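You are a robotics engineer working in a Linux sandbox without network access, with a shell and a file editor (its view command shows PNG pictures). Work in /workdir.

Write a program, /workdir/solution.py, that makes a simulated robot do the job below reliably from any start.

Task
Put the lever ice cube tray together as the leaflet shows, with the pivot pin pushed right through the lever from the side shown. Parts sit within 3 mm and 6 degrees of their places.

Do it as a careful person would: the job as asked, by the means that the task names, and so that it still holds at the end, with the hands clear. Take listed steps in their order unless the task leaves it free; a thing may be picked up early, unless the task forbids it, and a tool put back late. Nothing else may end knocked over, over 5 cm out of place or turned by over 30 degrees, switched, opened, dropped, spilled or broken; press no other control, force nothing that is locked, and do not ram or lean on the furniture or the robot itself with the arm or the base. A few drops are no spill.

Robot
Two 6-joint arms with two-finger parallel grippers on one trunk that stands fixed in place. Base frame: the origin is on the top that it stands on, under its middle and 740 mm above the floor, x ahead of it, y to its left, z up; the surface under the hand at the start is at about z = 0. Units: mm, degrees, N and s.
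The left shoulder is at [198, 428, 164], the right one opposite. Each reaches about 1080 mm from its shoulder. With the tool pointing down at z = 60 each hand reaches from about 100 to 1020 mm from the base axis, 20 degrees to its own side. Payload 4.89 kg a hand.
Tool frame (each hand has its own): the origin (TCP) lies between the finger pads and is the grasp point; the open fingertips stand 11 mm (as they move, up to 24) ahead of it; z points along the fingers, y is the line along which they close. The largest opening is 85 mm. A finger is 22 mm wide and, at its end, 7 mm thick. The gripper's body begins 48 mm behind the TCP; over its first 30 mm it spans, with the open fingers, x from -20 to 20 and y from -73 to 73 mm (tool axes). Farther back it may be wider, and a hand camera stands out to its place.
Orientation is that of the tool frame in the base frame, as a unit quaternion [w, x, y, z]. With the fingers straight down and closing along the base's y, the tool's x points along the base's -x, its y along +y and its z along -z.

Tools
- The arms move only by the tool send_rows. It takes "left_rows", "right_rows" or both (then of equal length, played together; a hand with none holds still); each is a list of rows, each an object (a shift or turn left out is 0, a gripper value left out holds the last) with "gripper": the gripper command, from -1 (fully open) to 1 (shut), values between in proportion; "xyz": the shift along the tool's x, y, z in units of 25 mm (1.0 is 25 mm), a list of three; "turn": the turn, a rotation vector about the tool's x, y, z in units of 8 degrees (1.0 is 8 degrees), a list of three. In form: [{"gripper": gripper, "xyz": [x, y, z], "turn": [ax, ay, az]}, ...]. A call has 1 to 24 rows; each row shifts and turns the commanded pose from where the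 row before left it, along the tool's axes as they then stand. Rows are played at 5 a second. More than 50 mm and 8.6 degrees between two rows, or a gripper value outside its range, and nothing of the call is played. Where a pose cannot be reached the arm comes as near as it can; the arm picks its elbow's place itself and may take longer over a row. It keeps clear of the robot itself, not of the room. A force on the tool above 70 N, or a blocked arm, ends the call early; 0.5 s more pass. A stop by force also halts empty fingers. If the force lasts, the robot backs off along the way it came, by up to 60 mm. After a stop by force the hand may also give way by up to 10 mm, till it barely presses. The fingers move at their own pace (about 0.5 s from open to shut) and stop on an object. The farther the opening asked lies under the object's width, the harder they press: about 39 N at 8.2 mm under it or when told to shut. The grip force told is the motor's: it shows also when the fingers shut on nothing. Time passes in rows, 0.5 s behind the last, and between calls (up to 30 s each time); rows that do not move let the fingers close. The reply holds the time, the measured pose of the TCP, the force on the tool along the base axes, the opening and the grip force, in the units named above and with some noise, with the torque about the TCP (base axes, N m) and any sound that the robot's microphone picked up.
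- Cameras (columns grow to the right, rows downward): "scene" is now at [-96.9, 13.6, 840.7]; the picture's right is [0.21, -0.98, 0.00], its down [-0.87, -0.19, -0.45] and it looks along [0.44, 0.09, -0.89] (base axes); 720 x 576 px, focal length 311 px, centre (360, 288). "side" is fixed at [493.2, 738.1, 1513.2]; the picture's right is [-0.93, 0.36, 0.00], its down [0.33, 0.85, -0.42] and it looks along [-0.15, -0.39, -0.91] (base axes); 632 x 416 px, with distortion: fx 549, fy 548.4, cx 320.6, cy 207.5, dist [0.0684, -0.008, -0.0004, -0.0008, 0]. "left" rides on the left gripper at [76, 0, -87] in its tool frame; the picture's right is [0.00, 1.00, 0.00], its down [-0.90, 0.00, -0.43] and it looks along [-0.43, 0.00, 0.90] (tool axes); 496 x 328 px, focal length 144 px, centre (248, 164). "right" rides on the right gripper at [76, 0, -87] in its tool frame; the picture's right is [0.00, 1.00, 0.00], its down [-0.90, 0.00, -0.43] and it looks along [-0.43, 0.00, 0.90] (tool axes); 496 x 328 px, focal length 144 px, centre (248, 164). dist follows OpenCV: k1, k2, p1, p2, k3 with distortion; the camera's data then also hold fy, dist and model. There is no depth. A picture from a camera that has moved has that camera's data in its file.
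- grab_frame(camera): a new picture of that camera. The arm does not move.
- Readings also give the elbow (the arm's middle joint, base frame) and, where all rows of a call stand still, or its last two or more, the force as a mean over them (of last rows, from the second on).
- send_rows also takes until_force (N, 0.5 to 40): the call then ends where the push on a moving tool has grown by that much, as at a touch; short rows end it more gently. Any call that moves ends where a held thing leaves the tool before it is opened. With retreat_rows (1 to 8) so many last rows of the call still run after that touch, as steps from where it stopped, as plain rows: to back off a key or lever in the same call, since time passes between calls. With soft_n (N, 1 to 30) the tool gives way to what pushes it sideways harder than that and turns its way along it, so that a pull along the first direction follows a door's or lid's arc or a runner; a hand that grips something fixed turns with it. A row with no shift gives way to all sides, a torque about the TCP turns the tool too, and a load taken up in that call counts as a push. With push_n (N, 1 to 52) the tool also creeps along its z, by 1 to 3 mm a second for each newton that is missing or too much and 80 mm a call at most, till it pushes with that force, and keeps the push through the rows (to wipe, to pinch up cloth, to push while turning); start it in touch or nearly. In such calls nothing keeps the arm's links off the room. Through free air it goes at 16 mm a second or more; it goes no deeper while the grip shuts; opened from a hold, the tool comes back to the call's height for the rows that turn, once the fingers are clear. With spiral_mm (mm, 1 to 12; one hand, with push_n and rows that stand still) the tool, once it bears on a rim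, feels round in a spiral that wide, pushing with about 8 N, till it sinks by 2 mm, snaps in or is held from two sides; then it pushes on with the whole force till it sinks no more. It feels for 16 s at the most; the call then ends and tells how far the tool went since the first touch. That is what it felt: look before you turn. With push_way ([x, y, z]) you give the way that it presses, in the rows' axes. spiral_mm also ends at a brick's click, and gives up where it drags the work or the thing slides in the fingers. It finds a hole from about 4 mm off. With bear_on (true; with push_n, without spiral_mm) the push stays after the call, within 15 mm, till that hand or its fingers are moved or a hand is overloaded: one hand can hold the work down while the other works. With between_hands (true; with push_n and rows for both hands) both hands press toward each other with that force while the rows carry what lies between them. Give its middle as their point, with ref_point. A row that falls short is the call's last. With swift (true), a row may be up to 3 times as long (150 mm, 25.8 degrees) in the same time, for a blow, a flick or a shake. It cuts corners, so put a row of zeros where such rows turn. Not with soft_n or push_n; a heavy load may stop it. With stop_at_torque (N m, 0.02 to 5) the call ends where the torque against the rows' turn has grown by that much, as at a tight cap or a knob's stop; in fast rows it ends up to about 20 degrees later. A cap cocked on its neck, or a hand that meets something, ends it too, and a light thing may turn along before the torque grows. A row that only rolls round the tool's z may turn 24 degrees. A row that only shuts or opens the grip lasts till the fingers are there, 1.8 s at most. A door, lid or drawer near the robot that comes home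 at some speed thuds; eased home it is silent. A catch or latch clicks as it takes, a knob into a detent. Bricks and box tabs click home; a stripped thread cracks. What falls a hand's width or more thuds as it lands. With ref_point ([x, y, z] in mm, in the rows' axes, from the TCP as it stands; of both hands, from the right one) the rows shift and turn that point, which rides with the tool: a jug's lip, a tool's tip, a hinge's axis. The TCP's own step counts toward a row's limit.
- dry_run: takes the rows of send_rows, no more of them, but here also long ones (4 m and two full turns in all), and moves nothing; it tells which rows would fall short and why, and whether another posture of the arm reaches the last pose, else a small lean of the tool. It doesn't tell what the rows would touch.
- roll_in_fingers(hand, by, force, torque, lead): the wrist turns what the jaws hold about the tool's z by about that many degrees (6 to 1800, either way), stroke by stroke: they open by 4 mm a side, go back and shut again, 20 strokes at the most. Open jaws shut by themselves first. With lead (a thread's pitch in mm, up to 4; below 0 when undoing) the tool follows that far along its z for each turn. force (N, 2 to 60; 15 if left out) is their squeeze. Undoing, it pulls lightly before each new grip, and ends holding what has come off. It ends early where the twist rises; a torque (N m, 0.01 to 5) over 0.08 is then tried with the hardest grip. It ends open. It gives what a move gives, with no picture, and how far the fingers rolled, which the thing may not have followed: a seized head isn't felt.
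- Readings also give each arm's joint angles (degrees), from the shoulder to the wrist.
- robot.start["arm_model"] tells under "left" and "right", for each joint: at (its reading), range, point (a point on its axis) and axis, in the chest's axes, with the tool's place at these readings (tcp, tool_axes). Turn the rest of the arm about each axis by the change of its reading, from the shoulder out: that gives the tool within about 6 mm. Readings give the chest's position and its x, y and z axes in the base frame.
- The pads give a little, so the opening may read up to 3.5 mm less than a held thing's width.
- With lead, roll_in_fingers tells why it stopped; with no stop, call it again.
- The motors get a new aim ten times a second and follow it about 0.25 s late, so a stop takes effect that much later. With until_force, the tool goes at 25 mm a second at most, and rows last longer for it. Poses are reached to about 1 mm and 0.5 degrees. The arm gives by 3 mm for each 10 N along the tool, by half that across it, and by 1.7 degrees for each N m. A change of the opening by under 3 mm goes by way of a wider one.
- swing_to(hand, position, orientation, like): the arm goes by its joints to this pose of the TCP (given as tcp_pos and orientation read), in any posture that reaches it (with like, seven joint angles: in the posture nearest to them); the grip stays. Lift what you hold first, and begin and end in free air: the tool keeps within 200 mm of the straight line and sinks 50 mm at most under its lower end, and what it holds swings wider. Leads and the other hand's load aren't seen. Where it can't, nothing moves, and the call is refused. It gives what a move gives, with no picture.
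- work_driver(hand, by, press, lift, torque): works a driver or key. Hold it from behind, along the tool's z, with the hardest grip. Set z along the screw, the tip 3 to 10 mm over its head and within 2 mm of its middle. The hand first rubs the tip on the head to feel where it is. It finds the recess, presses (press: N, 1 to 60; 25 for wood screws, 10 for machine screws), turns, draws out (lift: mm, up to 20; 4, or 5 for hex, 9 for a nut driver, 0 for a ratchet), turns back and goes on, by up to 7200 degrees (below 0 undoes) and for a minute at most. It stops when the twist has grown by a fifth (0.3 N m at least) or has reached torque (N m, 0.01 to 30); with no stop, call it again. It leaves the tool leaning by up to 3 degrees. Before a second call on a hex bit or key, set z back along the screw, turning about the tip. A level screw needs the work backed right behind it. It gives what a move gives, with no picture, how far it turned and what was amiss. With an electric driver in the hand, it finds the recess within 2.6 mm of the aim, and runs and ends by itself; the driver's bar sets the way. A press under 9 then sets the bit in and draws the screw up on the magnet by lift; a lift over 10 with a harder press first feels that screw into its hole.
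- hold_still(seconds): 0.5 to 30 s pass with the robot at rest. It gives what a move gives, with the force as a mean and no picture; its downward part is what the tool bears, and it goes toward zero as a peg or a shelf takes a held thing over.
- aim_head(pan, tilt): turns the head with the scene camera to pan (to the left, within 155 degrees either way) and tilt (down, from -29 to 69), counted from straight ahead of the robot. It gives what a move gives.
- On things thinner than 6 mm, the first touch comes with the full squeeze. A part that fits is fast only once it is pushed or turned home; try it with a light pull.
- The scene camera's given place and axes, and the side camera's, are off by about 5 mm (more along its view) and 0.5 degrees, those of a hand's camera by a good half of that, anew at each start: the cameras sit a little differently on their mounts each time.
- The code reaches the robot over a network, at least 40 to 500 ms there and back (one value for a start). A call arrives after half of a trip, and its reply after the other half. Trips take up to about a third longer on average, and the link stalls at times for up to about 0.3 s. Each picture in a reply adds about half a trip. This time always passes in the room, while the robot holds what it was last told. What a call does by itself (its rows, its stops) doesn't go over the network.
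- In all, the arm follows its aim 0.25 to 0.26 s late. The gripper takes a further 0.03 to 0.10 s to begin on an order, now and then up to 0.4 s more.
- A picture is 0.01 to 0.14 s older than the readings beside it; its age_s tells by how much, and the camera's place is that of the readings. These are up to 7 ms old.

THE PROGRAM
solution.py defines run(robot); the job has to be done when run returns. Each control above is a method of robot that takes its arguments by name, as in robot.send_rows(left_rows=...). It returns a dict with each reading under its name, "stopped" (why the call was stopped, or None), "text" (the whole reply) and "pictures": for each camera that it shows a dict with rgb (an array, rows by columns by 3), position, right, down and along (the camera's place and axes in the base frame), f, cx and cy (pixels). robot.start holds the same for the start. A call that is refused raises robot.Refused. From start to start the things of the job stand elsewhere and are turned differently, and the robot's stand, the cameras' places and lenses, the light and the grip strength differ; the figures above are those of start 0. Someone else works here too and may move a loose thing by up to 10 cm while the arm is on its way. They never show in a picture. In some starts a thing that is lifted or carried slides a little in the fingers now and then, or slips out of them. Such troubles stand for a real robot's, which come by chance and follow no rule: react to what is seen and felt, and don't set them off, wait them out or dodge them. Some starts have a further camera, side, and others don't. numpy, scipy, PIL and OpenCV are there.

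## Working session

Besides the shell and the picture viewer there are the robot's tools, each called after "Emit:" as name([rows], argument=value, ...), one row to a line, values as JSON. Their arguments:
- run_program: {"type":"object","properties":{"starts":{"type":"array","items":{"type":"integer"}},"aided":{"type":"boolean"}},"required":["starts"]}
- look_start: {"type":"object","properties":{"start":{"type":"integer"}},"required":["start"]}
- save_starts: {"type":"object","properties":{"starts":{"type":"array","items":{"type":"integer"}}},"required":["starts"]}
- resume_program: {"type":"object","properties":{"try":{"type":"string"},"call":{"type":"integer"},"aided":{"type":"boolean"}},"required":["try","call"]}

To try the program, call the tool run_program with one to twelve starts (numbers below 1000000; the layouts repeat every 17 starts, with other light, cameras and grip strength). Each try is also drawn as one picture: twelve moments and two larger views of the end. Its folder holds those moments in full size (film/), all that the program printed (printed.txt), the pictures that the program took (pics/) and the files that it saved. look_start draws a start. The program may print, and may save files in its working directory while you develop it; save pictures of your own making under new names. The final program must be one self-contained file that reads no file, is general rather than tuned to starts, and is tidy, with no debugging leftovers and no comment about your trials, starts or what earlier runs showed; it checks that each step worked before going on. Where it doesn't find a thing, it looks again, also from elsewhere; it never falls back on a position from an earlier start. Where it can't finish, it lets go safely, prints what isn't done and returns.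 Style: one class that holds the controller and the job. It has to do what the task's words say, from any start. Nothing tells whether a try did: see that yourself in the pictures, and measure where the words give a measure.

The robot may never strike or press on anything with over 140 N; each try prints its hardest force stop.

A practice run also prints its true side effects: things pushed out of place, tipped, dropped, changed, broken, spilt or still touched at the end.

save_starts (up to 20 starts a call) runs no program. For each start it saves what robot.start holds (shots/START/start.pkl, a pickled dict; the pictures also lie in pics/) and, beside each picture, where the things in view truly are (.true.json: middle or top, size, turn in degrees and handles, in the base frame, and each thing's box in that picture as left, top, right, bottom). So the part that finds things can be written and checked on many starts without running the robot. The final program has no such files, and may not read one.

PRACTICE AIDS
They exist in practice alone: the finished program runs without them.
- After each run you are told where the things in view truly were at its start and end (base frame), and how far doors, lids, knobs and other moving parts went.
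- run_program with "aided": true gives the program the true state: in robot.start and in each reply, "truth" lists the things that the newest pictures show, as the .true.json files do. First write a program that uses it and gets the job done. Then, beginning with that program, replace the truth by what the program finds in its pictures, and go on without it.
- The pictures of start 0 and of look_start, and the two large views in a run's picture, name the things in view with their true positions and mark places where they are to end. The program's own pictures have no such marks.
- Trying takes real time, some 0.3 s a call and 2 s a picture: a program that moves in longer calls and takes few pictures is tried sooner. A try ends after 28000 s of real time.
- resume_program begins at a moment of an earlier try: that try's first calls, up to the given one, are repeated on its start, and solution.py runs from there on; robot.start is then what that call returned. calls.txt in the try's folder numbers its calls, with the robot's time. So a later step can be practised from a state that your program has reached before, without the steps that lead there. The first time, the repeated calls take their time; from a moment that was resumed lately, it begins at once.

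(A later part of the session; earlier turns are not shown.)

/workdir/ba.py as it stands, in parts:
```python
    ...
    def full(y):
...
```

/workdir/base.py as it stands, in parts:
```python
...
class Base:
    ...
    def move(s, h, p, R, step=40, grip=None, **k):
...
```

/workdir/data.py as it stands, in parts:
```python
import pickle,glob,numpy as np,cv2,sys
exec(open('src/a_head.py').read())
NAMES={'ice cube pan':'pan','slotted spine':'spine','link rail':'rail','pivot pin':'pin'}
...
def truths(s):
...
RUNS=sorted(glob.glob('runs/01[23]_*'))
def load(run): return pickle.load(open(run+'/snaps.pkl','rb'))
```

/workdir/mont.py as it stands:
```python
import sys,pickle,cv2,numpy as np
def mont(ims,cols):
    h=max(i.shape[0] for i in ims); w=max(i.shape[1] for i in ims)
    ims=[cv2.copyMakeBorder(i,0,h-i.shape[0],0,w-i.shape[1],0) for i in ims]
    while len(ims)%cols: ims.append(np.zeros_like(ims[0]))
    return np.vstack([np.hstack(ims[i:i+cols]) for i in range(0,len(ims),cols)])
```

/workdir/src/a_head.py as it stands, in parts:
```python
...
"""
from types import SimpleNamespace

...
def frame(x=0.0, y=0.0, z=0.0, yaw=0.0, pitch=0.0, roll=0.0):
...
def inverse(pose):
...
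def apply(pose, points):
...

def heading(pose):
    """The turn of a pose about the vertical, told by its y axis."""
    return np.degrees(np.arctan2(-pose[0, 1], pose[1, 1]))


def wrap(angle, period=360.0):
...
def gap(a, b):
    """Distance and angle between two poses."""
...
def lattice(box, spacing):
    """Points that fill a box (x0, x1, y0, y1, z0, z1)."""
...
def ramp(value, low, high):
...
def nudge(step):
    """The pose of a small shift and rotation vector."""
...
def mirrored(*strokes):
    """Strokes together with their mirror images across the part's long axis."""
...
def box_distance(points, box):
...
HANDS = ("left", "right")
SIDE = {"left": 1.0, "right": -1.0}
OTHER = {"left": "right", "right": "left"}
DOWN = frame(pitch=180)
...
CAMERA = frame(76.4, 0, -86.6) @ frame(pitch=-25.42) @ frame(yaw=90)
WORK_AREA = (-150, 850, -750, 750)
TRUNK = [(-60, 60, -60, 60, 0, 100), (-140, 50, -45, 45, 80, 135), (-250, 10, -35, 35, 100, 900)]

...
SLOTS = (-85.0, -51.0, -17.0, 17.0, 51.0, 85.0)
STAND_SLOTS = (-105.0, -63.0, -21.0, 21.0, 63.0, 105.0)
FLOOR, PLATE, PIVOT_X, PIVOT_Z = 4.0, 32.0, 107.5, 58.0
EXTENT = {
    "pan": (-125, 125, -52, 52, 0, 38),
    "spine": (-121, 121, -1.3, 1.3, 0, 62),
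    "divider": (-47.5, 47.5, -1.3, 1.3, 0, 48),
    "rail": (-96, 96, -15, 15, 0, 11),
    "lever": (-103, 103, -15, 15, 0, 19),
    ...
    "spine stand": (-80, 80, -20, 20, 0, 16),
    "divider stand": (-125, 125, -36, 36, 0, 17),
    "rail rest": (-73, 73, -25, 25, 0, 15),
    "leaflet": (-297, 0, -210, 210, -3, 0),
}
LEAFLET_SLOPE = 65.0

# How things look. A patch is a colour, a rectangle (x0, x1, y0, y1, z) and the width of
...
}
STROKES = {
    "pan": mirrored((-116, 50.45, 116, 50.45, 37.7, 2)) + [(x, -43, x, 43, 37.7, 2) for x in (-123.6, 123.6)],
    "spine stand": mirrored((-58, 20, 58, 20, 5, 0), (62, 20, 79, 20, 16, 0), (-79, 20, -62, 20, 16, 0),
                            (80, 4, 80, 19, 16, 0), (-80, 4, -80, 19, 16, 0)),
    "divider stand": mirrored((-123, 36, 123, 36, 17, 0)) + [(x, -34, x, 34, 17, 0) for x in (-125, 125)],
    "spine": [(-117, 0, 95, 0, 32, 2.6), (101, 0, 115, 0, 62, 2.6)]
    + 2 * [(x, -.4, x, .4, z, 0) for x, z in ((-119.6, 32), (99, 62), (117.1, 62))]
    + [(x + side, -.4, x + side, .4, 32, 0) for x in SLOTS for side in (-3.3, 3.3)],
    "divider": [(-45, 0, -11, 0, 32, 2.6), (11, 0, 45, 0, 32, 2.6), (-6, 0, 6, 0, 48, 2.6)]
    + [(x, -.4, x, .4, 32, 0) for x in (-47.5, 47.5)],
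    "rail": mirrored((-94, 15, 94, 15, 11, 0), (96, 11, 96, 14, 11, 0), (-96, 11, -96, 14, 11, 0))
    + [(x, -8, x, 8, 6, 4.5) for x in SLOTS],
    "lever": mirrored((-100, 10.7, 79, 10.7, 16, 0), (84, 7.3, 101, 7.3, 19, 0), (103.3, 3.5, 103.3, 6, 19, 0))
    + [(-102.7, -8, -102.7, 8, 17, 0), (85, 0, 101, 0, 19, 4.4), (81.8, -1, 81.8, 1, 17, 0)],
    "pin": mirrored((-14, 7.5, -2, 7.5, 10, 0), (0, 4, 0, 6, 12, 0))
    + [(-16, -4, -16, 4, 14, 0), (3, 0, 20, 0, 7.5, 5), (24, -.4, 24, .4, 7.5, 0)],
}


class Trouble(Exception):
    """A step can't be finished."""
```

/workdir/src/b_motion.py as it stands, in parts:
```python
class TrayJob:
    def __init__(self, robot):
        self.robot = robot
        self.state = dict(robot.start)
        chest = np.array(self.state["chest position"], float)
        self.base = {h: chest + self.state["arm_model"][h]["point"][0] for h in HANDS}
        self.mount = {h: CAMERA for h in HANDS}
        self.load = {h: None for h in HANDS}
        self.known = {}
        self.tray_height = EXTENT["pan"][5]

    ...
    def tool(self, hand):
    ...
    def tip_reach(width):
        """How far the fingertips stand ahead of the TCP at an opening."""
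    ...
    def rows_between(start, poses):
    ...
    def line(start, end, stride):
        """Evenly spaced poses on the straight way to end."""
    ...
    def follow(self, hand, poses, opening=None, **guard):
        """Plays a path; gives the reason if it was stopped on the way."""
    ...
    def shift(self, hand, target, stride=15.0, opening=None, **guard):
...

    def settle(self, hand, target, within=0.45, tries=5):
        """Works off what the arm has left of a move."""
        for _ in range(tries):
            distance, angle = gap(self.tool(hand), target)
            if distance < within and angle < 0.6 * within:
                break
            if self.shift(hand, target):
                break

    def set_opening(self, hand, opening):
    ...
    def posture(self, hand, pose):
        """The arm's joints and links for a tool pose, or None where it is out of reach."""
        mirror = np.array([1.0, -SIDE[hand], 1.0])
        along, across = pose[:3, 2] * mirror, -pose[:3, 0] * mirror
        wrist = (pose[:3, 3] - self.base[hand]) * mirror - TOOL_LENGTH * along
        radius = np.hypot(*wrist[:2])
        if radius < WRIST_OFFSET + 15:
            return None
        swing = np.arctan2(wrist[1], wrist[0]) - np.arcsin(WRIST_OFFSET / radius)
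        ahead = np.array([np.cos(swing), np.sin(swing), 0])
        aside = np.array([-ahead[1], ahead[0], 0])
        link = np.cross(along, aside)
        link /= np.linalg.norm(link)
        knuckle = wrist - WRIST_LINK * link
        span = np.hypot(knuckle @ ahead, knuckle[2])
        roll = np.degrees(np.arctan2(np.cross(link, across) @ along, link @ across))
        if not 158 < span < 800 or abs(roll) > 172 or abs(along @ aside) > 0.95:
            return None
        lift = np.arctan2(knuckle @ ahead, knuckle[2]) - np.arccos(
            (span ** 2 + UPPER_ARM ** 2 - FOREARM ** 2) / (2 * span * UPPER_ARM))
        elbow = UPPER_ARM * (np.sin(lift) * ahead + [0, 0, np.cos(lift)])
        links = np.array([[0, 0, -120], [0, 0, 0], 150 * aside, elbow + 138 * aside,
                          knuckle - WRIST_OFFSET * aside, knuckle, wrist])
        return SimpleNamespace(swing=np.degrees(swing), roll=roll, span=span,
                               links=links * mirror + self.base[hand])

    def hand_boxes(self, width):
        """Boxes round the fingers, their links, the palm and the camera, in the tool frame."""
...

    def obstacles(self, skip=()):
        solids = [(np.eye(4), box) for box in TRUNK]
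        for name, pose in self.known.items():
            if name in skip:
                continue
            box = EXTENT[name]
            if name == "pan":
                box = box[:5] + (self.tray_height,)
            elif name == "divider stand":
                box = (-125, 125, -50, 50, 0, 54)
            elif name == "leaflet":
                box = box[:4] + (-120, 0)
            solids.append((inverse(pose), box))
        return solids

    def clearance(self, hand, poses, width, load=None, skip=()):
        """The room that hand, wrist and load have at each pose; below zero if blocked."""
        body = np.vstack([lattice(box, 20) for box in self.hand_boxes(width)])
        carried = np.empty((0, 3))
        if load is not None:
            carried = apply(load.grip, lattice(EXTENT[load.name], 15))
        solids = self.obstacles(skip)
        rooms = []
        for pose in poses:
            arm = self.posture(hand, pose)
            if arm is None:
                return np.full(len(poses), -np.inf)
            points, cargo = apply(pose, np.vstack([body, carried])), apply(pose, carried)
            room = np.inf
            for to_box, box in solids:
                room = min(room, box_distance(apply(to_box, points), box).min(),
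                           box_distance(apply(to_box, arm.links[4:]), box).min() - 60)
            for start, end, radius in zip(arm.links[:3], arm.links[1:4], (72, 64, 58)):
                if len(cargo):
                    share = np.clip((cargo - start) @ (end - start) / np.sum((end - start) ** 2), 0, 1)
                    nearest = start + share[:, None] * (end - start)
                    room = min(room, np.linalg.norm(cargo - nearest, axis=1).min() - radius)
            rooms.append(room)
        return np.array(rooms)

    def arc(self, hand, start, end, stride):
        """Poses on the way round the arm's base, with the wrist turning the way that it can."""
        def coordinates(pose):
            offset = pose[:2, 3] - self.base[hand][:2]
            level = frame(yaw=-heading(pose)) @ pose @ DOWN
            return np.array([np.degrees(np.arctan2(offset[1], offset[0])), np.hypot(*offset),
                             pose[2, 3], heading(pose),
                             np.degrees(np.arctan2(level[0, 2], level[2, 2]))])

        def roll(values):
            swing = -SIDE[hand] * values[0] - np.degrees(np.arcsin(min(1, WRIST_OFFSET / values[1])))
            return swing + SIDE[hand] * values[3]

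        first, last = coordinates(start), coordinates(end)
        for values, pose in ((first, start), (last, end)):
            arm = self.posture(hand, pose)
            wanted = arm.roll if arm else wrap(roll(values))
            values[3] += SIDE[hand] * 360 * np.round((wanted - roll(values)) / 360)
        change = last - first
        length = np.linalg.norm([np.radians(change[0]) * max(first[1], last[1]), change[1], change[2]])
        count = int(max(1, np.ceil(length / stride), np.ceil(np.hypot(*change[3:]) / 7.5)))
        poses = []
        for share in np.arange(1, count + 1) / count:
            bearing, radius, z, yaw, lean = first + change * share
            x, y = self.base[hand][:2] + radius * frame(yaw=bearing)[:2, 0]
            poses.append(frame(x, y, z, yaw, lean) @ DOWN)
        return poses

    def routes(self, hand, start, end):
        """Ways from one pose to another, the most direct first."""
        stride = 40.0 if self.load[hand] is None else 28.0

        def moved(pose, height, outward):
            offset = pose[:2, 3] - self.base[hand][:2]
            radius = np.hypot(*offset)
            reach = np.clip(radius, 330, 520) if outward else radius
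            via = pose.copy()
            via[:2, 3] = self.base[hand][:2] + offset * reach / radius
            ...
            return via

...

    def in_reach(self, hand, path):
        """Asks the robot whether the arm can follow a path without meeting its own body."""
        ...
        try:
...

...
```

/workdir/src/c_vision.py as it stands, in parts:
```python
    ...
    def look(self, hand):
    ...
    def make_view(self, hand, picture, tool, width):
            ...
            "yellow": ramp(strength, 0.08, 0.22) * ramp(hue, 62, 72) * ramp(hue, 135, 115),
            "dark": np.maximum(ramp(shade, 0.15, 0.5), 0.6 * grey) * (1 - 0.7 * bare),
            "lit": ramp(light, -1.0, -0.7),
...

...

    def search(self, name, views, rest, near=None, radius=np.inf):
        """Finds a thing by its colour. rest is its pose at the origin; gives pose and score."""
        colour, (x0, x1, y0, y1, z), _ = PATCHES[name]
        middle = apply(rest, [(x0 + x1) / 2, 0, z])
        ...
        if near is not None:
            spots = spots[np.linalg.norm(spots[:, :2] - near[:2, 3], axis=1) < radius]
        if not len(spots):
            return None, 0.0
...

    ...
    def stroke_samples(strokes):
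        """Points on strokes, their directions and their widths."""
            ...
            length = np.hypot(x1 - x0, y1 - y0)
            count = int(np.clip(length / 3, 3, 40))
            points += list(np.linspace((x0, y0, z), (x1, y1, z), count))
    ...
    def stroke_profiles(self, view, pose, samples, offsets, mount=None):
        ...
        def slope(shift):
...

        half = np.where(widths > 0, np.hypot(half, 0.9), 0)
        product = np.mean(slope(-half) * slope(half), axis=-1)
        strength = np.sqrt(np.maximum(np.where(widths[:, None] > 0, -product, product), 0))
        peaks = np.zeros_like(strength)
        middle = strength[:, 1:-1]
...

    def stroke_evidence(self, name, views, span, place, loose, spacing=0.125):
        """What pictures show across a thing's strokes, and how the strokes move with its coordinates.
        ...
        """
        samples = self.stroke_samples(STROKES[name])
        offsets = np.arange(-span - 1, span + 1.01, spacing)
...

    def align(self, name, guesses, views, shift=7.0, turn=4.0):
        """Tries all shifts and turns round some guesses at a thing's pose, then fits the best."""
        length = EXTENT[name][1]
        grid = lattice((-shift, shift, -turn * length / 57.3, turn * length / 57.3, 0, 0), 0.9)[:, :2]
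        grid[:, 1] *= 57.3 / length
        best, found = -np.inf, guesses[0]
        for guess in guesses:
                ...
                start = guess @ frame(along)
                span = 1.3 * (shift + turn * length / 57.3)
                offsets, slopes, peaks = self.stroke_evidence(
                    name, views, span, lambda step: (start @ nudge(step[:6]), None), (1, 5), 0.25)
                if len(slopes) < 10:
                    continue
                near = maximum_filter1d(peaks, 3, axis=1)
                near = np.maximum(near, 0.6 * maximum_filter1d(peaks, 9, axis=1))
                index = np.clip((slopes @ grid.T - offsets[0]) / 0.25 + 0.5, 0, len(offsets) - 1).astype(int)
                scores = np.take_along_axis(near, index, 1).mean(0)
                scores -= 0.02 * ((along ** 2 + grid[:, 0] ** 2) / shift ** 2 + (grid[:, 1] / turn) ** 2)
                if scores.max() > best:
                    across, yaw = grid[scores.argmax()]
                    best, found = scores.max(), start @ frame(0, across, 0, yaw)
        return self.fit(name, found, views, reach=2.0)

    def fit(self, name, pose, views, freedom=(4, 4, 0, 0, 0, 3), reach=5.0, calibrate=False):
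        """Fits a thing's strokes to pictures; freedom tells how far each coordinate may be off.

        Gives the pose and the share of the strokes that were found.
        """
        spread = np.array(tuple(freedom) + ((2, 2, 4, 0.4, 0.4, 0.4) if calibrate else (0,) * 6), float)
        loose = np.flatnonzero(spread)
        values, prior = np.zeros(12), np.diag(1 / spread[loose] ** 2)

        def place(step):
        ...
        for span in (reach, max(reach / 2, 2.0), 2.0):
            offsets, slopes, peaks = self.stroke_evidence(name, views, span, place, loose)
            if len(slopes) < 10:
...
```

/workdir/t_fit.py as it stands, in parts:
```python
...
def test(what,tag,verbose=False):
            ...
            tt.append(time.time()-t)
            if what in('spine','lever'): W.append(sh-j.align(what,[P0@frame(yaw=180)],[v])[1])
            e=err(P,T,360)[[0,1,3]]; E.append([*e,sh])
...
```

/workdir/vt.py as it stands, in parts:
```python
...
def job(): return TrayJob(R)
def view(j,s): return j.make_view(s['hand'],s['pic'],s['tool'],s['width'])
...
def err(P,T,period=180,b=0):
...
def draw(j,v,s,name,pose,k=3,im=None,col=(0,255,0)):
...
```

```bash
cd /workdir && python - <<'E'
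p='src/a_head.py'; s=open(p).read()
a=s.index('STROKES = {'); b=s.index('\n\n\nclass Trouble')
s=s[:a]+'''STROKES = {
    "pan": mirrored((-120, 50.45, 120, 50.45, 37.7, -2)) + [(x, -47, x, 47, 37.7, -2) for x in (-123.6, 123.6)],
    "spine stand": mirrored((-58, 20, 58, 20, 5, 0), (62, 20, 79, 20, 16, 0), (-79, 20, -62, 20, 16, 0),
                            (80, 4, 80, 19, 16, 0), (-80, 4, -80, 19, 16, 0)),
    "divider stand": mirrored((-123, 36, 123, 36, 17, 0)) + [(x, -34, x, 34, 17, 0) for x in (-125, 125)],
    "spine": [(x0, 0, x1, 0, z, 2.6) for x0, x1, z in ((-119, -90, 32), (-80, 80, 32), (100, 116.5, 62))]
    + [(x, -.4, x, .4, z, 0) for x, z in ((-119.6, 32), (99, 62), (117.1, 62))]
    + [(x + side, -.4, x + side, .4, 32, 0) for x in SLOTS for side in (-3.3, 3.3)],
    "divider": [(-47, 0, -11, 0, 32, 2.6), (11, 0, 47, 0, 32, 2.6), (-6, 0, 6, 0, 48, 2.6)]
    + [(x, -.4, x, .4, 32, 0) for x in (-47.7, 47.7)],
    "rail": mirrored((-95, 15, 95, 15, 11, 0), (96, 11, 96, 14, 11, 0), (-96, 11, -96, 14, 11, 0))
    + [(x, -8, x, 8, 6, 4.5) for x in SLOTS],
    "lever": mirrored((-101, 10.7, 80, 10.7, 16, 0), (83, 7.3, 102, 7.3, 19, 0), (103.3, 3.5, 103.3, 6, 19, 0))
    + [(-102.7, -8, -102.7, 8, 17, 0), (83, 0, 102, 0, 19, 4.4), (81.8, -1, 81.8, 1, 17, 0)],
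    "pin": mirrored((-14, 7.5, -2, 7.5, 10, 0), (0, 4, 0, 6, 12, 0))
    + [(-16, -4, -16, 4, 14, 0), (3, 0, 20, 0, 7.5, 5), (24, -.4, 24, .4, 7.5, 0)],
}
VOIDS = {
    "pan": mirrored((127, 50.45, 139, 50.45, 37.7, -2), (-139, 50.45, -127, 50.45, 37.7, -2)),
    "spine": [(-134, 0, -121, 0, 32, 2.6), (118.5, 0, 130, 0, 62, 2.6)],
    "divider": [(-61, 0, -49, 0, 32, 2.6), (49, 0, 61, 0, 32, 2.6)],
    "lever": mirrored((-116, 10.7, -104, 10.7, 16, 0), (84, 10.7, 100, 10.7, 16, 0), (105, 7.3, 116, 7.3, 19, 0)),
}'''+s[b:]
open(p,'w').write(s)
p='src/c_vision.py'; s=open(p).read()
s=s.replace("np.clip(length / 3, 3, 40)","np.clip(length / 1.5, 3, 40)")
s=s.replace('''        half = np.where(widths > 0, np.hypot(half, 0.9), 0)
        product = np.mean(slope(-half) * slope(half), axis=-1)
        strength = np.sqrt(np.maximum(np.where(widths[:, None] > 0, -product, product), 0))
''','''        half = np.where(widths != 0, np.hypot(half, 0.9), 0)
        rise, fall = slope(-half), slope(half)
        product = np.mean(rise * fall, axis=-1) * np.where(widths == 0, 1, -1)[:, None]
        strength = np.sqrt(np.maximum(product, 0)) * ((widths >= 0)[:, None] | (rise.sum(-1) > 0))
''')
s=s.replace("def stroke_evidence(self, name,","def stroke_evidence(self, strokes,").replace("samples = self.stroke_samples(STROKES[name])","samples = self.stroke_samples(strokes)")
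s=s.replace("self.stroke_evidence(name, views, span, place","self.stroke_evidence(STROKES[name], views, span, place")
a=s.index('        best, found = -np.inf'); b=s.index('    def fit(self')
s=s[:a]+'''        span = 1.3 * (shift + turn * length / 57.3)

        def votes(strokes, start):
            if not strokes:
                return 0
            offsets, slopes, peaks = self.stroke_evidence(
                strokes, views, span, lambda step: (start @ nudge(step[:6]), None), (1, 5), 0.25)
            near = np.maximum(maximum_filter1d(peaks, 5, axis=1), 0.6 * maximum_filter1d(peaks, 9, axis=1))
            index = np.clip((slopes @ grid.T - offsets[0]) / 0.25 + 0.5, 0, len(offsets) - 1).astype(int)
            return np.sum(np.take_along_axis(near, index, 1) - 0.3, axis=0)

        best, found = -np.inf, guesses[0]
        for guess in guesses:
            for along in np.linspace(-shift, shift, int(1.7 * shift) + 1):
                start = guess @ frame(along)
                scores = votes(STROKES[name], start) - votes(VOIDS.get(name), start)
                scores -= (along ** 2 + grid[:, 0] ** 2) / shift ** 2 + (grid[:, 1] / turn) ** 2
                if scores.max() > best:
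                    across, yaw = grid[scores.argmax()]
                    best, found = scores.max(), start @ frame(0, across, 0, yaw)
        self.best = best
        return self.fit(name, found, views, reach=2.0)

'''+s[b:]
open(p,'w').write(s)
E
sed -i "s/if what in('spine','lever'): W.append(sh-j.align(what,\[P0@frame(yaw=180)\],\[v\])\[1\])/if what in('spine','lever'): b=j.best; j.align(what,[P0@frame(yaw=180)],[v]); W.append(b-j.best)/" t_fit.py
python t_cal.py | tail -1; python t_fit.py 'spine:spine hover' 'lever:lever hover' 'rail:rail hover' 'pin:pin hover' 'divider:divider hover' 'pan:spine over' 'pan:divider over' 'pan:rail over' 'pan:lever over' 'pan:pin over'
```

```text
t33 l3 sh0.94 e[0.49 0.03 0.06] b[ 0.3   0.02 -0.28] m[ 2.26 -1.18 -1.8 ][ 0.3  -0.12  0.11] | r3 sh0.93 e[ 0.49 -0.2   0.02] b[-1.12 -0.56 -0.4 ] m[ 0.91 -1.09 -4.99][-0.01 -0.34  0.47] 0.0
spine spine hover 18 median [-0.11  0.14 -0.06  0.87] mad [0.33 0.63 0.18 0.02] max [0.78 1.31 0.68 0.89] minshare 0.80 0.08s
   margin [-3.73  1.87  2.74  3.3   3.74  4.2   4.74  5.95  6.04  6.44  6.78  7.02  7.29  7.42  8.72  9.06 10.17 11.82]
lever lever hover 17 median [ 0.27  0.09 -0.15  0.62] mad [0.94 0.66 0.16 0.05] max [2.26 1.01 0.96 0.71] minshare 0.44 0.10s
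   margin [12.66 16.63 19.17 20.05 21.53 21.68 24.64 26.04 26.95 27.87 29.8  31.65 33.87 34.66 37.   42.15 49.66]
     2_start17:35 0.68 [ 2.26 -0.36 -0.06]
     3_start29:66 0.71 [-1.97  0.41 -0.22]
rail rail hover 15 median [ 0.35 -0.25 -0.03  0.76] mad [0.36 0.42 0.4  0.06] max [0.95 0.86 0.52 0.82] minshare 0.67 0.08s
pin pin hover 12 median [0.32 0.19 0.8  0.65] mad [0.44 0.47 0.77 0.07] max [0.79 0.99 2.08 0.83] minshare 0.55 0.24s
divider divider hover 100 median [-0.12 -0.05 -0.08  0.9 ] mad [0.4  0.46 0.45 0.06] max [1.21 1.43 0.92 0.97] minshare 0.70 0.04s
pan spine over 18 median [-0.05  0.13 -0.03  0.89] mad [0.31 0.23 0.1  0.03] max [0.53 0.67 0.26 0.93] minshare 0.87 0.11s
pan divider over 95 median [-0.02  0.02  0.01  0.83] mad [0.31 0.62 0.24 0.05] max [1.57 2.04 0.85 0.93] minshare 0.53 0.11s
     3_start18:16 0.59 [ 0.44 -2.04  0.36]
pan rail over 15 median [-0.04 -0.23 -0.1   0.79] mad [0.36 0.35 0.27 0.08] max [0.64 0.92 0.6  0.93] minshare 0.72 0.10s
pan lever over 12 median [ 0.05  0.34 -0.04  0.77] mad [0.46 0.47 0.41 0.05] max [4.78 0.85 0.57 0.89] minshare 0.68 0.11s
     2_start19:36 0.82 [-4.78  0.85  0.1 ]
     3_start18:55 0.81 [ 2.14 -0.43  0.17]
pan pin over 12 median [-0.32 -0.06 -0.04  0.79] mad [0.79 0.7  0.34 0.1 ] max [1.07 1.1  0.73 0.91] minshare 0.61 0.12s
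```

```bash
cd /workdir && cat > ov2.py <<'E'
from vt import *
from mont import mont
M=pickle.load(open('mounts.pkl','rb'))
what=sys.argv[1]; k=2; ims=[]
for a in sys.argv[2:]:
    r,n=a.split(':'); run=[x for x in RUNS if x.endswith(r)][-1]
    S=load(run); j=job()
    for h in HANDS: j.mount[h]=M[run,h]
    s=S[int(n)]
    T=min(truths(s)[what],key=lambda T:np.linalg.norm((T-s['tool'])[:2,3]))
    v=view(j,s); P,sh=j.align(what,[T],[v])
    im=draw(j,v,s,what,T,k); im=draw(j,v,s,what,P,k,im,(0,0,255))
    ims.append(im[:560,200:800])
cv2.imwrite('v/a.png',mont(ims,3))
E
python ov2.py pan 2_start19:36 3_start18:55 3_start18:16; cp v/a.png v/b.png; python ov2.py lever 2_start17:35 3_start29:66 3_start30:47; python -c "
import cv2,numpy as np; cv2.imwrite('/workdir/v/a.png',np.vstack([cv2.imread('/workdir/v/b.png'),cv2.imread('/workdir/v/a.png')]))"
```

```text
(no output)
```

View /workdir/v/a.png

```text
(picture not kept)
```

```bash
cd /workdir && cat > t_stand.py <<'E'
from vt import *
M=pickle.load(open('mounts.pkl','rb'))
for what,tag in(('divider stand','divider hover'),('spine stand','spine hover')):
    E=[];F=[]
    for run in RUNS:
        S=load(run); j=job()
        for h in HANDS: j.mount[h]=M[run,h]
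        for i,s in enumerate(S):
            if s['tag']!=tag or what not in truths(s): continue
            T=truths(s)[what][0]; v=view(j,s)
            R_,sc=j.search(what,[v],frame(),T,150)
            P,sh=j.align(what,[R_],[v],12,4)
            E.append([*err(R_,T)[[0,1,3]],sc]); F.append([*err(P,T)[[0,1,3]],sh])
            if np.abs(F[-1][:3]).max()>3: print('  ',run[7:],i,np.array(E[-1]),np.array(F[-1]))
    for X in(np.array(E),np.array(F)): print(what,len(X),np.median(X,0),X.std(0),np.abs(X).max(0),X[:,3].min())
E
python t_stand.py; python t_search.py
```

```text
   2_start17 13 [2.27 0.89 1.77 0.64] [10.12  0.56  0.02  0.49]
   2_start25 13 [-22.48  -0.28   1.25   0.6 ] [-17.92  -0.68   0.84   0.41]
   3_start26 14 [-3.98 -2.51  1.48  0.66] [-5.59 -0.62  0.02  0.48]
   3_start31 14 [-4.55 -1.78  1.02  0.66] [-4.29 -0.1  -0.27  0.53]
divider stand 100 [-0.14 -0.89 -0.02  0.81] [3.18 1.51 0.88 0.12] [22.48  4.62  2.22  0.99] 0.568554518340231
divider stand 100 [ 0.13 -0.04 -0.01  0.72] [2.25 0.48 0.32 0.13] [17.92  1.22  0.84  0.88] 0.3900426266403972
spine stand 18 [-0.09  1.26 -0.07  0.75] [3.34 0.76 0.93 0.04] [4.5  2.04 2.02 0.78] 0.6553839763008862
spine stand 18 [-0.01  0.14 -0.07  0.82] [0.39 0.46 0.31 0.03] [0.71 1.09 0.62 0.86] 0.7687906125566217
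t18 pan 0.89   -0  -1  0 |spine 0.87    1   1  0 |divid 0.62    2   1  1 |rail 0.62    2   1 -0 |lever 0.67   -4  -1 -2 |pin 0.78    1   0  0 |leafl 0.56    1  -6  0 2.3s
t20 pan 0.80    0   4 -1 |spine 0.85    5  -1 -1 |divid 0.57   12   3  1 |rail 0.67    2   2  1 |lever 0.66    3   1 -1 |pin 0.77    2  -3  0 |leafl 0.59   -1   5 -0 2.3s
t21 pan 0.95   -1  -4 -1 |spine 0.81    3   0  0 |divid 0.63    3   5  1 |rail 0.71    0   1 -1 |lever 0.52    0   3 -1 |pin 0.66    1  -0  0 |leafl 0.61   -0  -2 -1 2.8s
t23 pan 0.86   -1  -2  0 |spine 0.74  -14   1  0 |divid 0.60   -6   1 -1 |rail 0.51   -1   2 -1 |lever 0.55  -12  -0  1 |pin 0.60    1   2  0 |leafl 0.66   -1   0  0 2.5s
t24 pan 0.86    1  -5 -0 |spine 0.70    1  -1 -0 |divid 0.61    4   5  1 |rail 0.53   -2   1  1 |lever 0.60    3  -6  1 |pin 0.59    0  -3  0 |leafl 0.57    1  -1 -2 2.4s
t26 pan 0.89    1  -2 -1 |spine 0.82    0  -1 -0 |divid 0.67   -3   4 -0 |rail 0.60    2   0  0 |lever 0.61    1   1 -1 |pin 0.66    3  -1  0 |leafl 0.57   -1   2 -0 2.4s
t27 pan 0.78    5   2  1 |spine 0.72    1  -0  0 |divid 0.60   -5   2  1 |rail 0.49   -2  -4  1 |lever 0.53    1  -3  0 |pin 0.57 -256-194  0 |leafl 0.60   -0  -4  0 2.3s
t29 pan 0.68   -1   5 -0 |spine 0.74    4   1 -0 |divid 0.52   -4   5  0 |rail 0.51    1   2 -3 |lever 0.39   35  -2  2 |pin 0.59    2  -1  0 |leafl 0.52   -1   9  1 2.6s
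t30 pan 0.90    1  -1  0 |spine 0.79   -2  -1 -0 |divid 0.60   14   3  0 |rail 0.65   -2  -2  0 |lever 0.66   -3   1  2 |pin 0.69    1   1  0 |leafl 0.56   -1  -4 -0 2.3s
t31 pan 0.85    4   2 -0 |spine 0.71    4  -2 -0 |divid 0.63   -5   2 -1 |rail 0.51    2  -1 -1 |lever 0.46    8   0 -2 |pin 0.58    2  -2  0 |leafl 0.53    0  -5  1 2.5s
t32 pan 0.82    2  -0  0 |spine 0.77   -7   2 -1 |divid 0.63    2   6  0 |rail 0.53   -5   3 -0 |lever 0.56    7  -1  2 |pin 0.63    2  -1  0 |leafl 0.62   -1  -0 -0 2.6s
t33 pan 0.87    3   1  0 |spine 0.85   -3  -1  1 |divid 0.63    3  -3  0 |rail 0.74   -2  -1  0 |lever 0.68   -2   2 -0 |pin 0.59   -1  -1  0 |leafl 0.63    1  -1 -1 2.3s
t17 pan 0.93    2  -2  1 |spine 0.80    0   2  1 |divid 0.68   -6   2 -0 |rail 0.55    0   3 -0 |lever 0.62   -1  -2 -1 |pin 0.70    3  -0  0 |leafl 0.65    1   3  0 2.4s
t18 pan 0.91   -1  -1  0 |spine 0.87    1   1  0 |divid 0.64    2   1  1 |rail 0.62    2   1 -0 |lever 0.66   -2  -1 -1 |pin 0.76    1  -1  0 |leafl 0.60    1   1 -1 2.4s
t19 pan 0.84   -0  -4  1 |spine 0.83   -2  -1  1 |divid 0.57    7   0 -0 |rail 0.60   -3   2  0 |lever 0.52   -3   6  3 |pin 0.68   -0  -1  0 |leafl 0.55    1  -3 -4 2.3s
t21 pan 0.95   -1  -3 -1 |spine 0.83    2   0  0 |divid 0.63    2   4 -0 |rail 0.70    0   1 -1 |lever 0.53    0   3 -1 |pin 0.69    1  -0  0 |leafl 0.62   -0  -1  0 2.4s
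t22 pan 0.84   -2  -1  0 |spine 0.71   -4  -4  1 |divid 0.60   -1   4 -1 |rail 0.64   -3  -0 -1 |lever 0.61    8   1  0 |pin 0.56   -2  -2  0 |leafl 0.58    1  -7  0 2.3s
t25 pan 0.83   -1  -0  0 |spine 0.81   -1  -1  0 |divid 0.64   -2  -1  1 |rail 0.59    0   1 -0 |lever 0.63   -0   1  0 |pin 0.63    1   3  0 |leafl 0.58    0  -9  0 2.3s
```

```bash
cd /workdir && python dbg2.py t27:pin && python -c "
import cv2; im=cv2.imread('/workdir/v/a.png'); cv2.imwrite('/workdir/v/a.png',im[:, 496:])"
```

```text
(no output)
```

View /workdir/v/a.png

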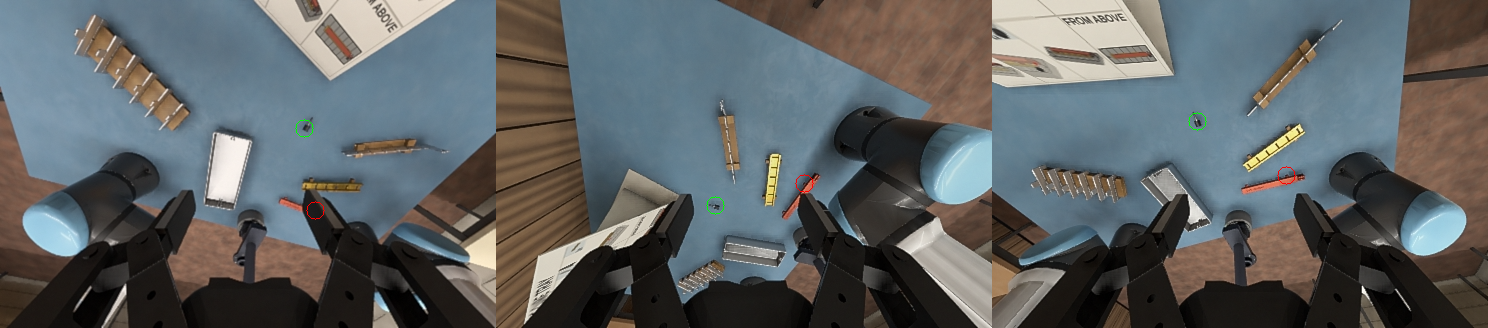

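```bash
cd /workdir && python - <<'E'
p='src/a_head.py'; s=open(p).read()
a=s.index('    "spine stand": mirrored((-58'); b=s.index('    "spine": [(x0, 0, x1')
s=s[:a]+s[b:]
s=s[:s.index('\n\n\nclass Trouble')]+'\n'
s=s.replace('''def heading(pose):''','''def up(height, pose):
    return frame(z=height) @ pose


def heading(pose):''')
s=s.replace('''TRUNK = [''','''OVERVIEWS = (((380, 330, 110), (330, 130, 160)), ((300, 230, 200), (400, 20, 110)), ((400, 480, 150), (260, 40, 90)))
TRUNK = [''')
s=s.replace('''LEAFLET_SLOPE = 65.0
''','''RESTING = {"rail": frame(z=12), "leaflet": frame(pitch=65)}
STANDS = {"spine": "spine stand", "divider": "divider stand"}
STAND_FLOOR = 5.3

# How a part is handled: its width between the fingers, the places along it and the height
# of the fingertips where it is held, and how far above its seat it begins to engage.
HANDLING = {
    "spine": SimpleNamespace(width=2.6, places=(7,), tips=4.0, entry=36),
    "divider": SimpleNamespace(width=2.6, places=(0,), tips=27.0, entry=34),
    "rail": SimpleNamespace(width=30, places=(0, 34, -34), tips=-7.0, entry=17),
    "lever": SimpleNamespace(width=22, places=(-4, 26, -34, -56), tips=1.5, entry=19),
    "pin": SimpleNamespace(width=15, places=(-16,), tips=1.0, entry=20),
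}
BESIDE_POST = SimpleNamespace(width=2.6, places=(-21, 21), tips=20.0, entry=34)
''')
s=s.replace('FLOOR, PLATE, PIVOT_X, PIVOT_Z = 4.0, 32.0, 107.5, 58.0','FLOOR, PIVOT_X = 4.0, 107.5')
s=s.replace('"leaflet": (-297, 0, -210, 210, -3, 0)','"leaflet": (-295, 0, -210, 210, -120, 0)')
s=s.replace('"divider stand": (-125, 125, -36, 36, 0, 17)','"divider stand": (-125, 125, -50, 50, 0, 54)')
s=s.replace('''VOIDS = {''','''FOUND = {"pan": 0.6, "spine stand": 0.55, "divider stand": 0.48, "rail": 0.42, "lever": 0.42, "pin": 0.45,
         "leaflet": 0.48}
FITTED = {"pan": 0.5, "spine": 0.62, "divider": 0.6, "rail": 0.5, "lever": 0.38, "pin": 0.42}
VOIDS = {''')
open(p,'w').write(s)

p='src/b_motion.py'; s=open(p).read()
s=s.replace('''        self.known = {}
''','''        self.calibrated = set()
        self.known = {}
        self.perch = {"spine": frame(z=STAND_FLOOR)}
''')
s=s.replace('''    def settle(self, hand, target, within=0.45, tries=5):
        """Works off what the arm has left of a move."""
        for _ in range(tries):
            distance, angle = gap(self.tool(hand), target)
            if distance < within and angle < 0.6 * within:
                break
            if self.shift(hand, target):
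                break
''','''    def settle(self, hand, target):
        """Works off what the arm has left of a move through free air."""
        for _ in range(4):
            distance, angle = gap(self.tool(hand), target)
            if distance < 0.45 and angle < 0.27 or self.shift(hand, target):
                break

    def rise(self, hand, height, opening=None):
        return self.shift(hand, up(height, self.tool(hand)), 10 if self.load[hand] else 15, opening)
''')
s=s.replace("if not 158 < span < 800 or abs(roll) > 172 or abs(along @ aside) > 0.95:","if not 120 < span < 810 or abs(along @ aside) > 0.95:")
s=s.replace('''        return SimpleNamespace(swing=np.degrees(swing), roll=roll, span=span,
                               links=links * mirror + self.base[hand])''','''        return SimpleNamespace(roll=roll, links=links * mirror + self.base[hand],
                               room=min(span - 155, 805 - span, 2 * (174 - abs(roll))))''')
a=s.index('    def obstacles('); b=s.index('    def arc(')
s=s[:a]+'''    def obstacles(self, skip=()):
        solids = [(np.eye(4), box) for box in TRUNK]
        for name, pose in self.known.items():
            if name not in skip:
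                solids.append((inverse(pose), EXTENT[name][:5] + (self.tray_height,) if name == "pan" else EXTENT[name]))
        return solids

    @staticmethod
    def link_distance(points, links):
        """How near some points come to an arm's base, shoulder and upper arm."""
        room = np.inf
        for start, end, radius in zip(links, links[1:], (72, 64, 58)):
            share = np.clip((points - start) @ (end - start) / np.sum((end - start) ** 2), 0, 1)
            room = min(room, np.linalg.norm(points - start - share[:, None] * (end - start), axis=1).min() - radius)
        return room

    def clearance(self, hand, poses, width, load=None, skip=()):
        """The room that hand, wrist and load have at each pose; below zero if blocked."""
        body = np.vstack([lattice(box, 20) for box in self.hand_boxes(width)])
        carried = np.empty((0, 3))
        if load:
            carried = apply(inverse(load.grip), lattice(EXTENT[load.name], 15))
            skip = (*skip, load.name)
        solids = self.obstacles(skip)
        neighbour = self.posture(OTHER[hand], self.parking(OTHER[hand])[0]).links
        rooms = []
        for pose in poses:
            arm = self.posture(hand, pose)
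            if arm is None:
                return np.full(len(poses), -np.inf)
            points = apply(pose, np.vstack([body, carried]))
            room = min(arm.room, self.link_distance(points, neighbour),
                       self.link_distance(arm.links[4:], neighbour) - 60)
            for to_box, box in solids:
                room = min(room, box_distance(apply(to_box, points), box).min(),
                           box_distance(apply(to_box, arm.links[4:]), box).min() - 60)
            if load:
                room = min(room, self.link_distance(points[len(body):], arm.links))
            rooms.append(room)
        return np.array(rooms)

'''+s[b:]
s=s.replace('''    def routes(self, hand, start, end):
        """Ways from one pose to another, the most direct first."""
        stride = 40.0 if self.load[hand] is None else 28.0

''','''    def routes(self, hand, start, end, stride):
        """Ways from one pose to another, the most direct first."""
''')
a=s.index('    def in_reach(')
s=s[:a]+'''    def clear_routes(self, hand, start, end, width, load):
        """Those routes that keep their distance from all that is known."""
        at_start, at_end = self.clearance(hand, [start, end], width, load)
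        if at_end < 3:
            return
        for path in self.routes(hand, start, end, 28.0 if load else 40.0):
            fine = [pose for ends in zip([start] + path, path) for pose in self.line(*ends, 16)]
            places = np.array([pose[:3, 3] for pose in fine])
            needed = np.minimum(at_start - 2 + 0.4 * np.linalg.norm(places - start[:3, 3], axis=1),
                                at_end - 2 + 0.4 * np.linalg.norm(places - end[:3, 3], axis=1))
            if np.all(self.clearance(hand, fine, width, load) >= np.minimum(needed, 16)):
                yield path

    def in_reach(self, hand, *legs):
        """Asks the robot whether the arm can follow some paths without meeting its own body."""
        spare, total = 24 - len(legs), sum(len(leg) for leg in legs)
        poses = []
        for leg in legs:
            count = min(len(leg), 1 + spare * len(leg) // total)
            poses += [leg[len(leg) * (index + 1) // count - 1] for index in range(count)]
        try:
            reply = self.robot.dry_run(**{hand + "_rows": self.rows_between(self.tool(hand), poses)})
        except self.robot.Refused:
            return False
        return "fall short" not in reply["text"]

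    def go(self, hand, target, opening=None, then=()):
        """Moves through free air; False if there is no clear way there and on along the paths in then."""
        width = max(self.width(hand), opening or 0)
        for path in islice(self.clear_routes(hand, self.tool(hand), target, width, self.load[hand]), 4):
            if self.in_reach(hand, path, *then):
                if self.follow(hand, path, opening):
                    self.rise(hand, 20)
                    return False
                return gap(self.tool(hand), target)[0] < 8
        return False

    @staticmethod
    def parking(hand):
        return [frame(260, SIDE[hand] * 790, 320, SIDE[hand] * yaw) @ DOWN for yaw in (60, 150, -30)]

    def park(self, hand):
        """Takes a hand out to its own side, clear of the work and of the other arm."""
        for spot in 2 * self.parking(hand):
            if np.linalg.norm((self.tool(hand) - spot)[:3, 3]) < 20 or self.go(hand, spot):
                return
        raise RuntimeError(f"the {hand} hand finds no clear way aside")
'''
open(p,'w').write(s)

p='src/a_head.py'; s=open(p).read()
s=s.replace("from types import","from itertools import islice\nfrom types import")
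open(p,'w').write(s)

p='src/c_vision.py'; s=open(p).read()
s=s.replace('''    def search(self, name, views, rest, near=None, radius=np.inf):
        """Finds a thing by its colour. rest is its pose at the origin; gives pose and score."""
''','''    def search(self, name, views, near=None):
        """Finds a thing by its colour, anywhere or near a pose; gives its pose and a score."""
        rest = RESTING.get(name, np.eye(4))
''')
s=s.replace('''axis=1) < radius]
''','''axis=1) < 160]
        if name == "pin":
            for to_box, box in self.obstacles(("pin", "rail rest")):
                spots = spots[box_distance(apply(to_box, spots), box) > 4]
''')
s=s.replace("(1 - 0.7 * bare),","(1 - 0.7 * bare) * ramp(warm, 0.5, 0.3),")
s=s.replace("        self.best = best\n","")
s=s.replace('''    def align(self, name, guesses, views, shift=7.0, turn=4.0):
        """Tries all shifts and turns round some guesses at a thing's pose, then fits the best."""
''','''    def align(self, name, guesses, views, shift=7.0, turn=4.0, aside=7.0):
        """Tries all shifts and turns round some guesses at a thing's pose, then fits the best."""
''')
s=s.replace("lattice((-shift, shift, -turn","lattice((-aside, aside, -turn").replace("span = 1.3 * (shift + turn","span = 1.3 * (aside + turn")
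s=s.replace("scores -= (along ** 2 + grid[:, 0] ** 2) / shift ** 2 + (grid[:, 1] / turn) ** 2","scores -= (along / shift) ** 2 + (grid[:, 0] / aside) ** 2 + (grid[:, 1] / turn) ** 2")
open(p,'w').write(s)
E
cat > src/d_job.py <<'E'

    # ------------------------------------------------------------------ finding things

    def note(self, name, pose):
        """Keeps a thing's pose, end for end as before, and with it that of the part it holds."""
        if name in self.known and name in ("pan", *STANDS.values()):
            if abs(wrap(heading(pose) - heading(self.known[name]))) > 90:
                pose = pose @ frame(yaw=180)
        self.known[name] = pose
        for part, perch in self.perch.items():
            if STANDS[part] == name:
                self.known[part] = pose @ perch

    def seek(self, names, hands=HANDS):
        """Searches the table from above, from ever more places until the things show."""
        views, scores = [], {}
        for spots in OVERVIEWS:
            for hand in hands:
                self.park(OTHER[hand])
                for x, y, yaw in spots:
                    spot = frame(x, SIDE[hand] * y, 330, -SIDE[hand] * yaw) @ DOWN
                    if self.go(hand, spot, None if self.load[hand] else 85):
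                        views.append(self.look(hand))
            for name in names:
                pose, scores[name] = self.search(name, views)
                if scores[name] > 0.6 * FOUND[name]:
                    self.note(name, pose)
            if all(scores[name] > FOUND[name] for name in names):
                return
        for name in names:
            if scores[name] <= 0.6 * FOUND[name]:
                raise RuntimeError(f"the {name} is nowhere to be seen")

    def viewpoint(self, hand, name, turn, higher=0, outward=0):
        """The tool pose that puts the camera over a thing, with both of its ends in view."""
        x0, x1, _, _, _, top = EXTENT[name]
        half = (x1 - x0) / 2
        place = apply(self.known[name], [x0 + half, 0, top + max(150, 1.65 * half) + higher])
        offset = place[:2] - self.base[hand][:2]
        place[:2] += outward * offset / np.linalg.norm(offset)
        ahead = 0.4 * half if turn % 180 == 0 else 0
        return frame(*place, heading(self.known[name]) + turn) @ DOWN @ frame(ahead) @ frame(*-CAMERA[:3, 3])

    def inspect(self, hand, name, yaw):
        """Takes a close picture of a thing, with the hand turned as nearly to yaw as it can be."""
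        turns = sorted((0, 90, 180, 270), key=lambda turn: abs(wrap(heading(self.known[name]) + turn - yaw)))
        loaded = self.load[hand]
        for higher, outward in ((0, 0), (50, 0), (50, 60), (120, 0), (120, 120)):
            for turn in turns:
                if loaded and not self.holds(hand):
                    return None
                if self.go(hand, self.viewpoint(hand, name, turn, higher, outward), None if loaded else 85):
                    return self.look(hand)
        return None

    def recognise(self, name, view):
        """Finds a thing in a close picture, at or near the place where it was; None if it isn't there."""
        anchor = STANDS.get(name, name)
        rough, score = self.search(anchor, [view], self.known[anchor])
        if score > 0.7 * FOUND[anchor]:
            if anchor != name and gap(rough, self.known[anchor])[0] > 30:
                self.note(anchor, rough)
        elif name in ("rail", "lever", "pin"):
            return None
        guesses, limits = [self.known[name]], {}
        if name == "pin":
            guesses = [rough @ frame(-8, yaw=yaw) @ frame(8) for yaw in range(0, 360, 30)]
            limits = {"shift": 5, "aside": 5, "turn": 17}
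        elif name == "rail":
            guesses = [rough, up(-rough[2, 3], rough)]
        elif name == "lever":
            guesses, limits = [rough, rough @ frame(yaw=180)], {"shift": 14}
        elif name == "spine":
            guesses, limits = [guesses[0], guesses[0] @ frame(yaw=180)], {"shift": 18}
        elif name == "divider":
            limits = {"shift": 9, "aside": 18}
        elif score > 0.4:
            guesses.append(rough)
        pose, share = self.align(name, guesses, [view], **limits)
        return pose if share > FITTED[name] else None

    def locate(self, hand, name, yaw):
        """Measures where a thing is now; False if it isn't near the place where it was."""
        for _ in range(3):
            before = self.known[name]
            view = self.inspect(hand, name, yaw)
            pose = self.recognise(name, view) if view else None
            if pose is not None:
                self.note(name, pose)
            if np.linalg.norm((self.known[name] - before)[:2, 3]) < 20:
                return pose is not None
        return False

    def locate_pan(self, hand, yaw):
        loaded = self.load[hand]
        for _ in range(3):
            if self.locate(hand, "pan", yaw) or loaded and not self.holds(hand):
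                return
            self.seek(["pan"], [hand])
        raise RuntimeError("the pan can't be measured")

    def use(self, hand):
        """Gives the work area to one hand; at first its camera's mount is measured on the pan."""
        self.park(OTHER[hand])
        for _ in range(3):
            if hand in self.calibrated:
                return
            self.locate_pan(hand, heading(self.tool(hand)))
            views = [self.look(hand)]
            now = round(wrap(heading(self.tool(hand)) - heading(self.known["pan"])) / 90) * 90
            for turn, higher in ((90, 0), (180, 0), (-90, 0), (0, 70)):
                if any(self.go(hand, self.viewpoint(hand, "pan", now + turn, higher + extra), 85) for extra in (0, 50)):
                    views.append(self.look(hand))
            pose, share = self.fit("pan", self.known["pan"], views, (6, 6, 0, 0, 0, 4), 7.0, calibrate=True)
            if share > 0.7:
                self.note("pan", pose)
                self.calibrated.add(hand)
            else:
                self.mount[hand] = CAMERA
        if hand not in self.calibrated:
            raise RuntimeError(f"the {hand} hand's camera can't be measured")

    # ------------------------------------------------------------------ picking and placing

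    def holds(self, hand):
        load = self.load[hand]
        if load and self.width(hand) < max(1.2, load.width - 6):
            self.load[hand] = None
        return self.load[hand] is not None

    def plans(self, name, handling, seats, hands):
        """The ways to take a part from where it is to one of its seats, the handiest first."""
        pose, options = self.known[name], []
        tips = max(handling.tips, 1.0 - pose[2, 3])
        for hand, lean, place, flip, seat in product(hands, (0, 10, -10, 20, -20, 30, -30, 40, -40),
                                                     handling.places, (0, 180), seats):
            grip = frame(place, 0, tips + 11 * abs(np.sin(np.radians(lean))), flip, lean) @ DOWN
            grip = grip @ frame(z=-self.tip_reach(handling.width))
            arms = [self.posture(hand, at @ grip) for at in (pose, self.known["pan"] @ seat)]
            if all(arm and arm.room > 6 for arm in arms):
                cost = (15 * abs(lean) + 4 * abs(place - handling.places[0]) + 0.5 * abs(arms[0].roll - arms[1].roll)
                        + np.linalg.norm(pose[:2, 3] - self.base[hand][:2]) + 400 * seats.index(seat) * (name == "spine")
                        if False else 0)
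E
echo
```

```text
(no output)
```

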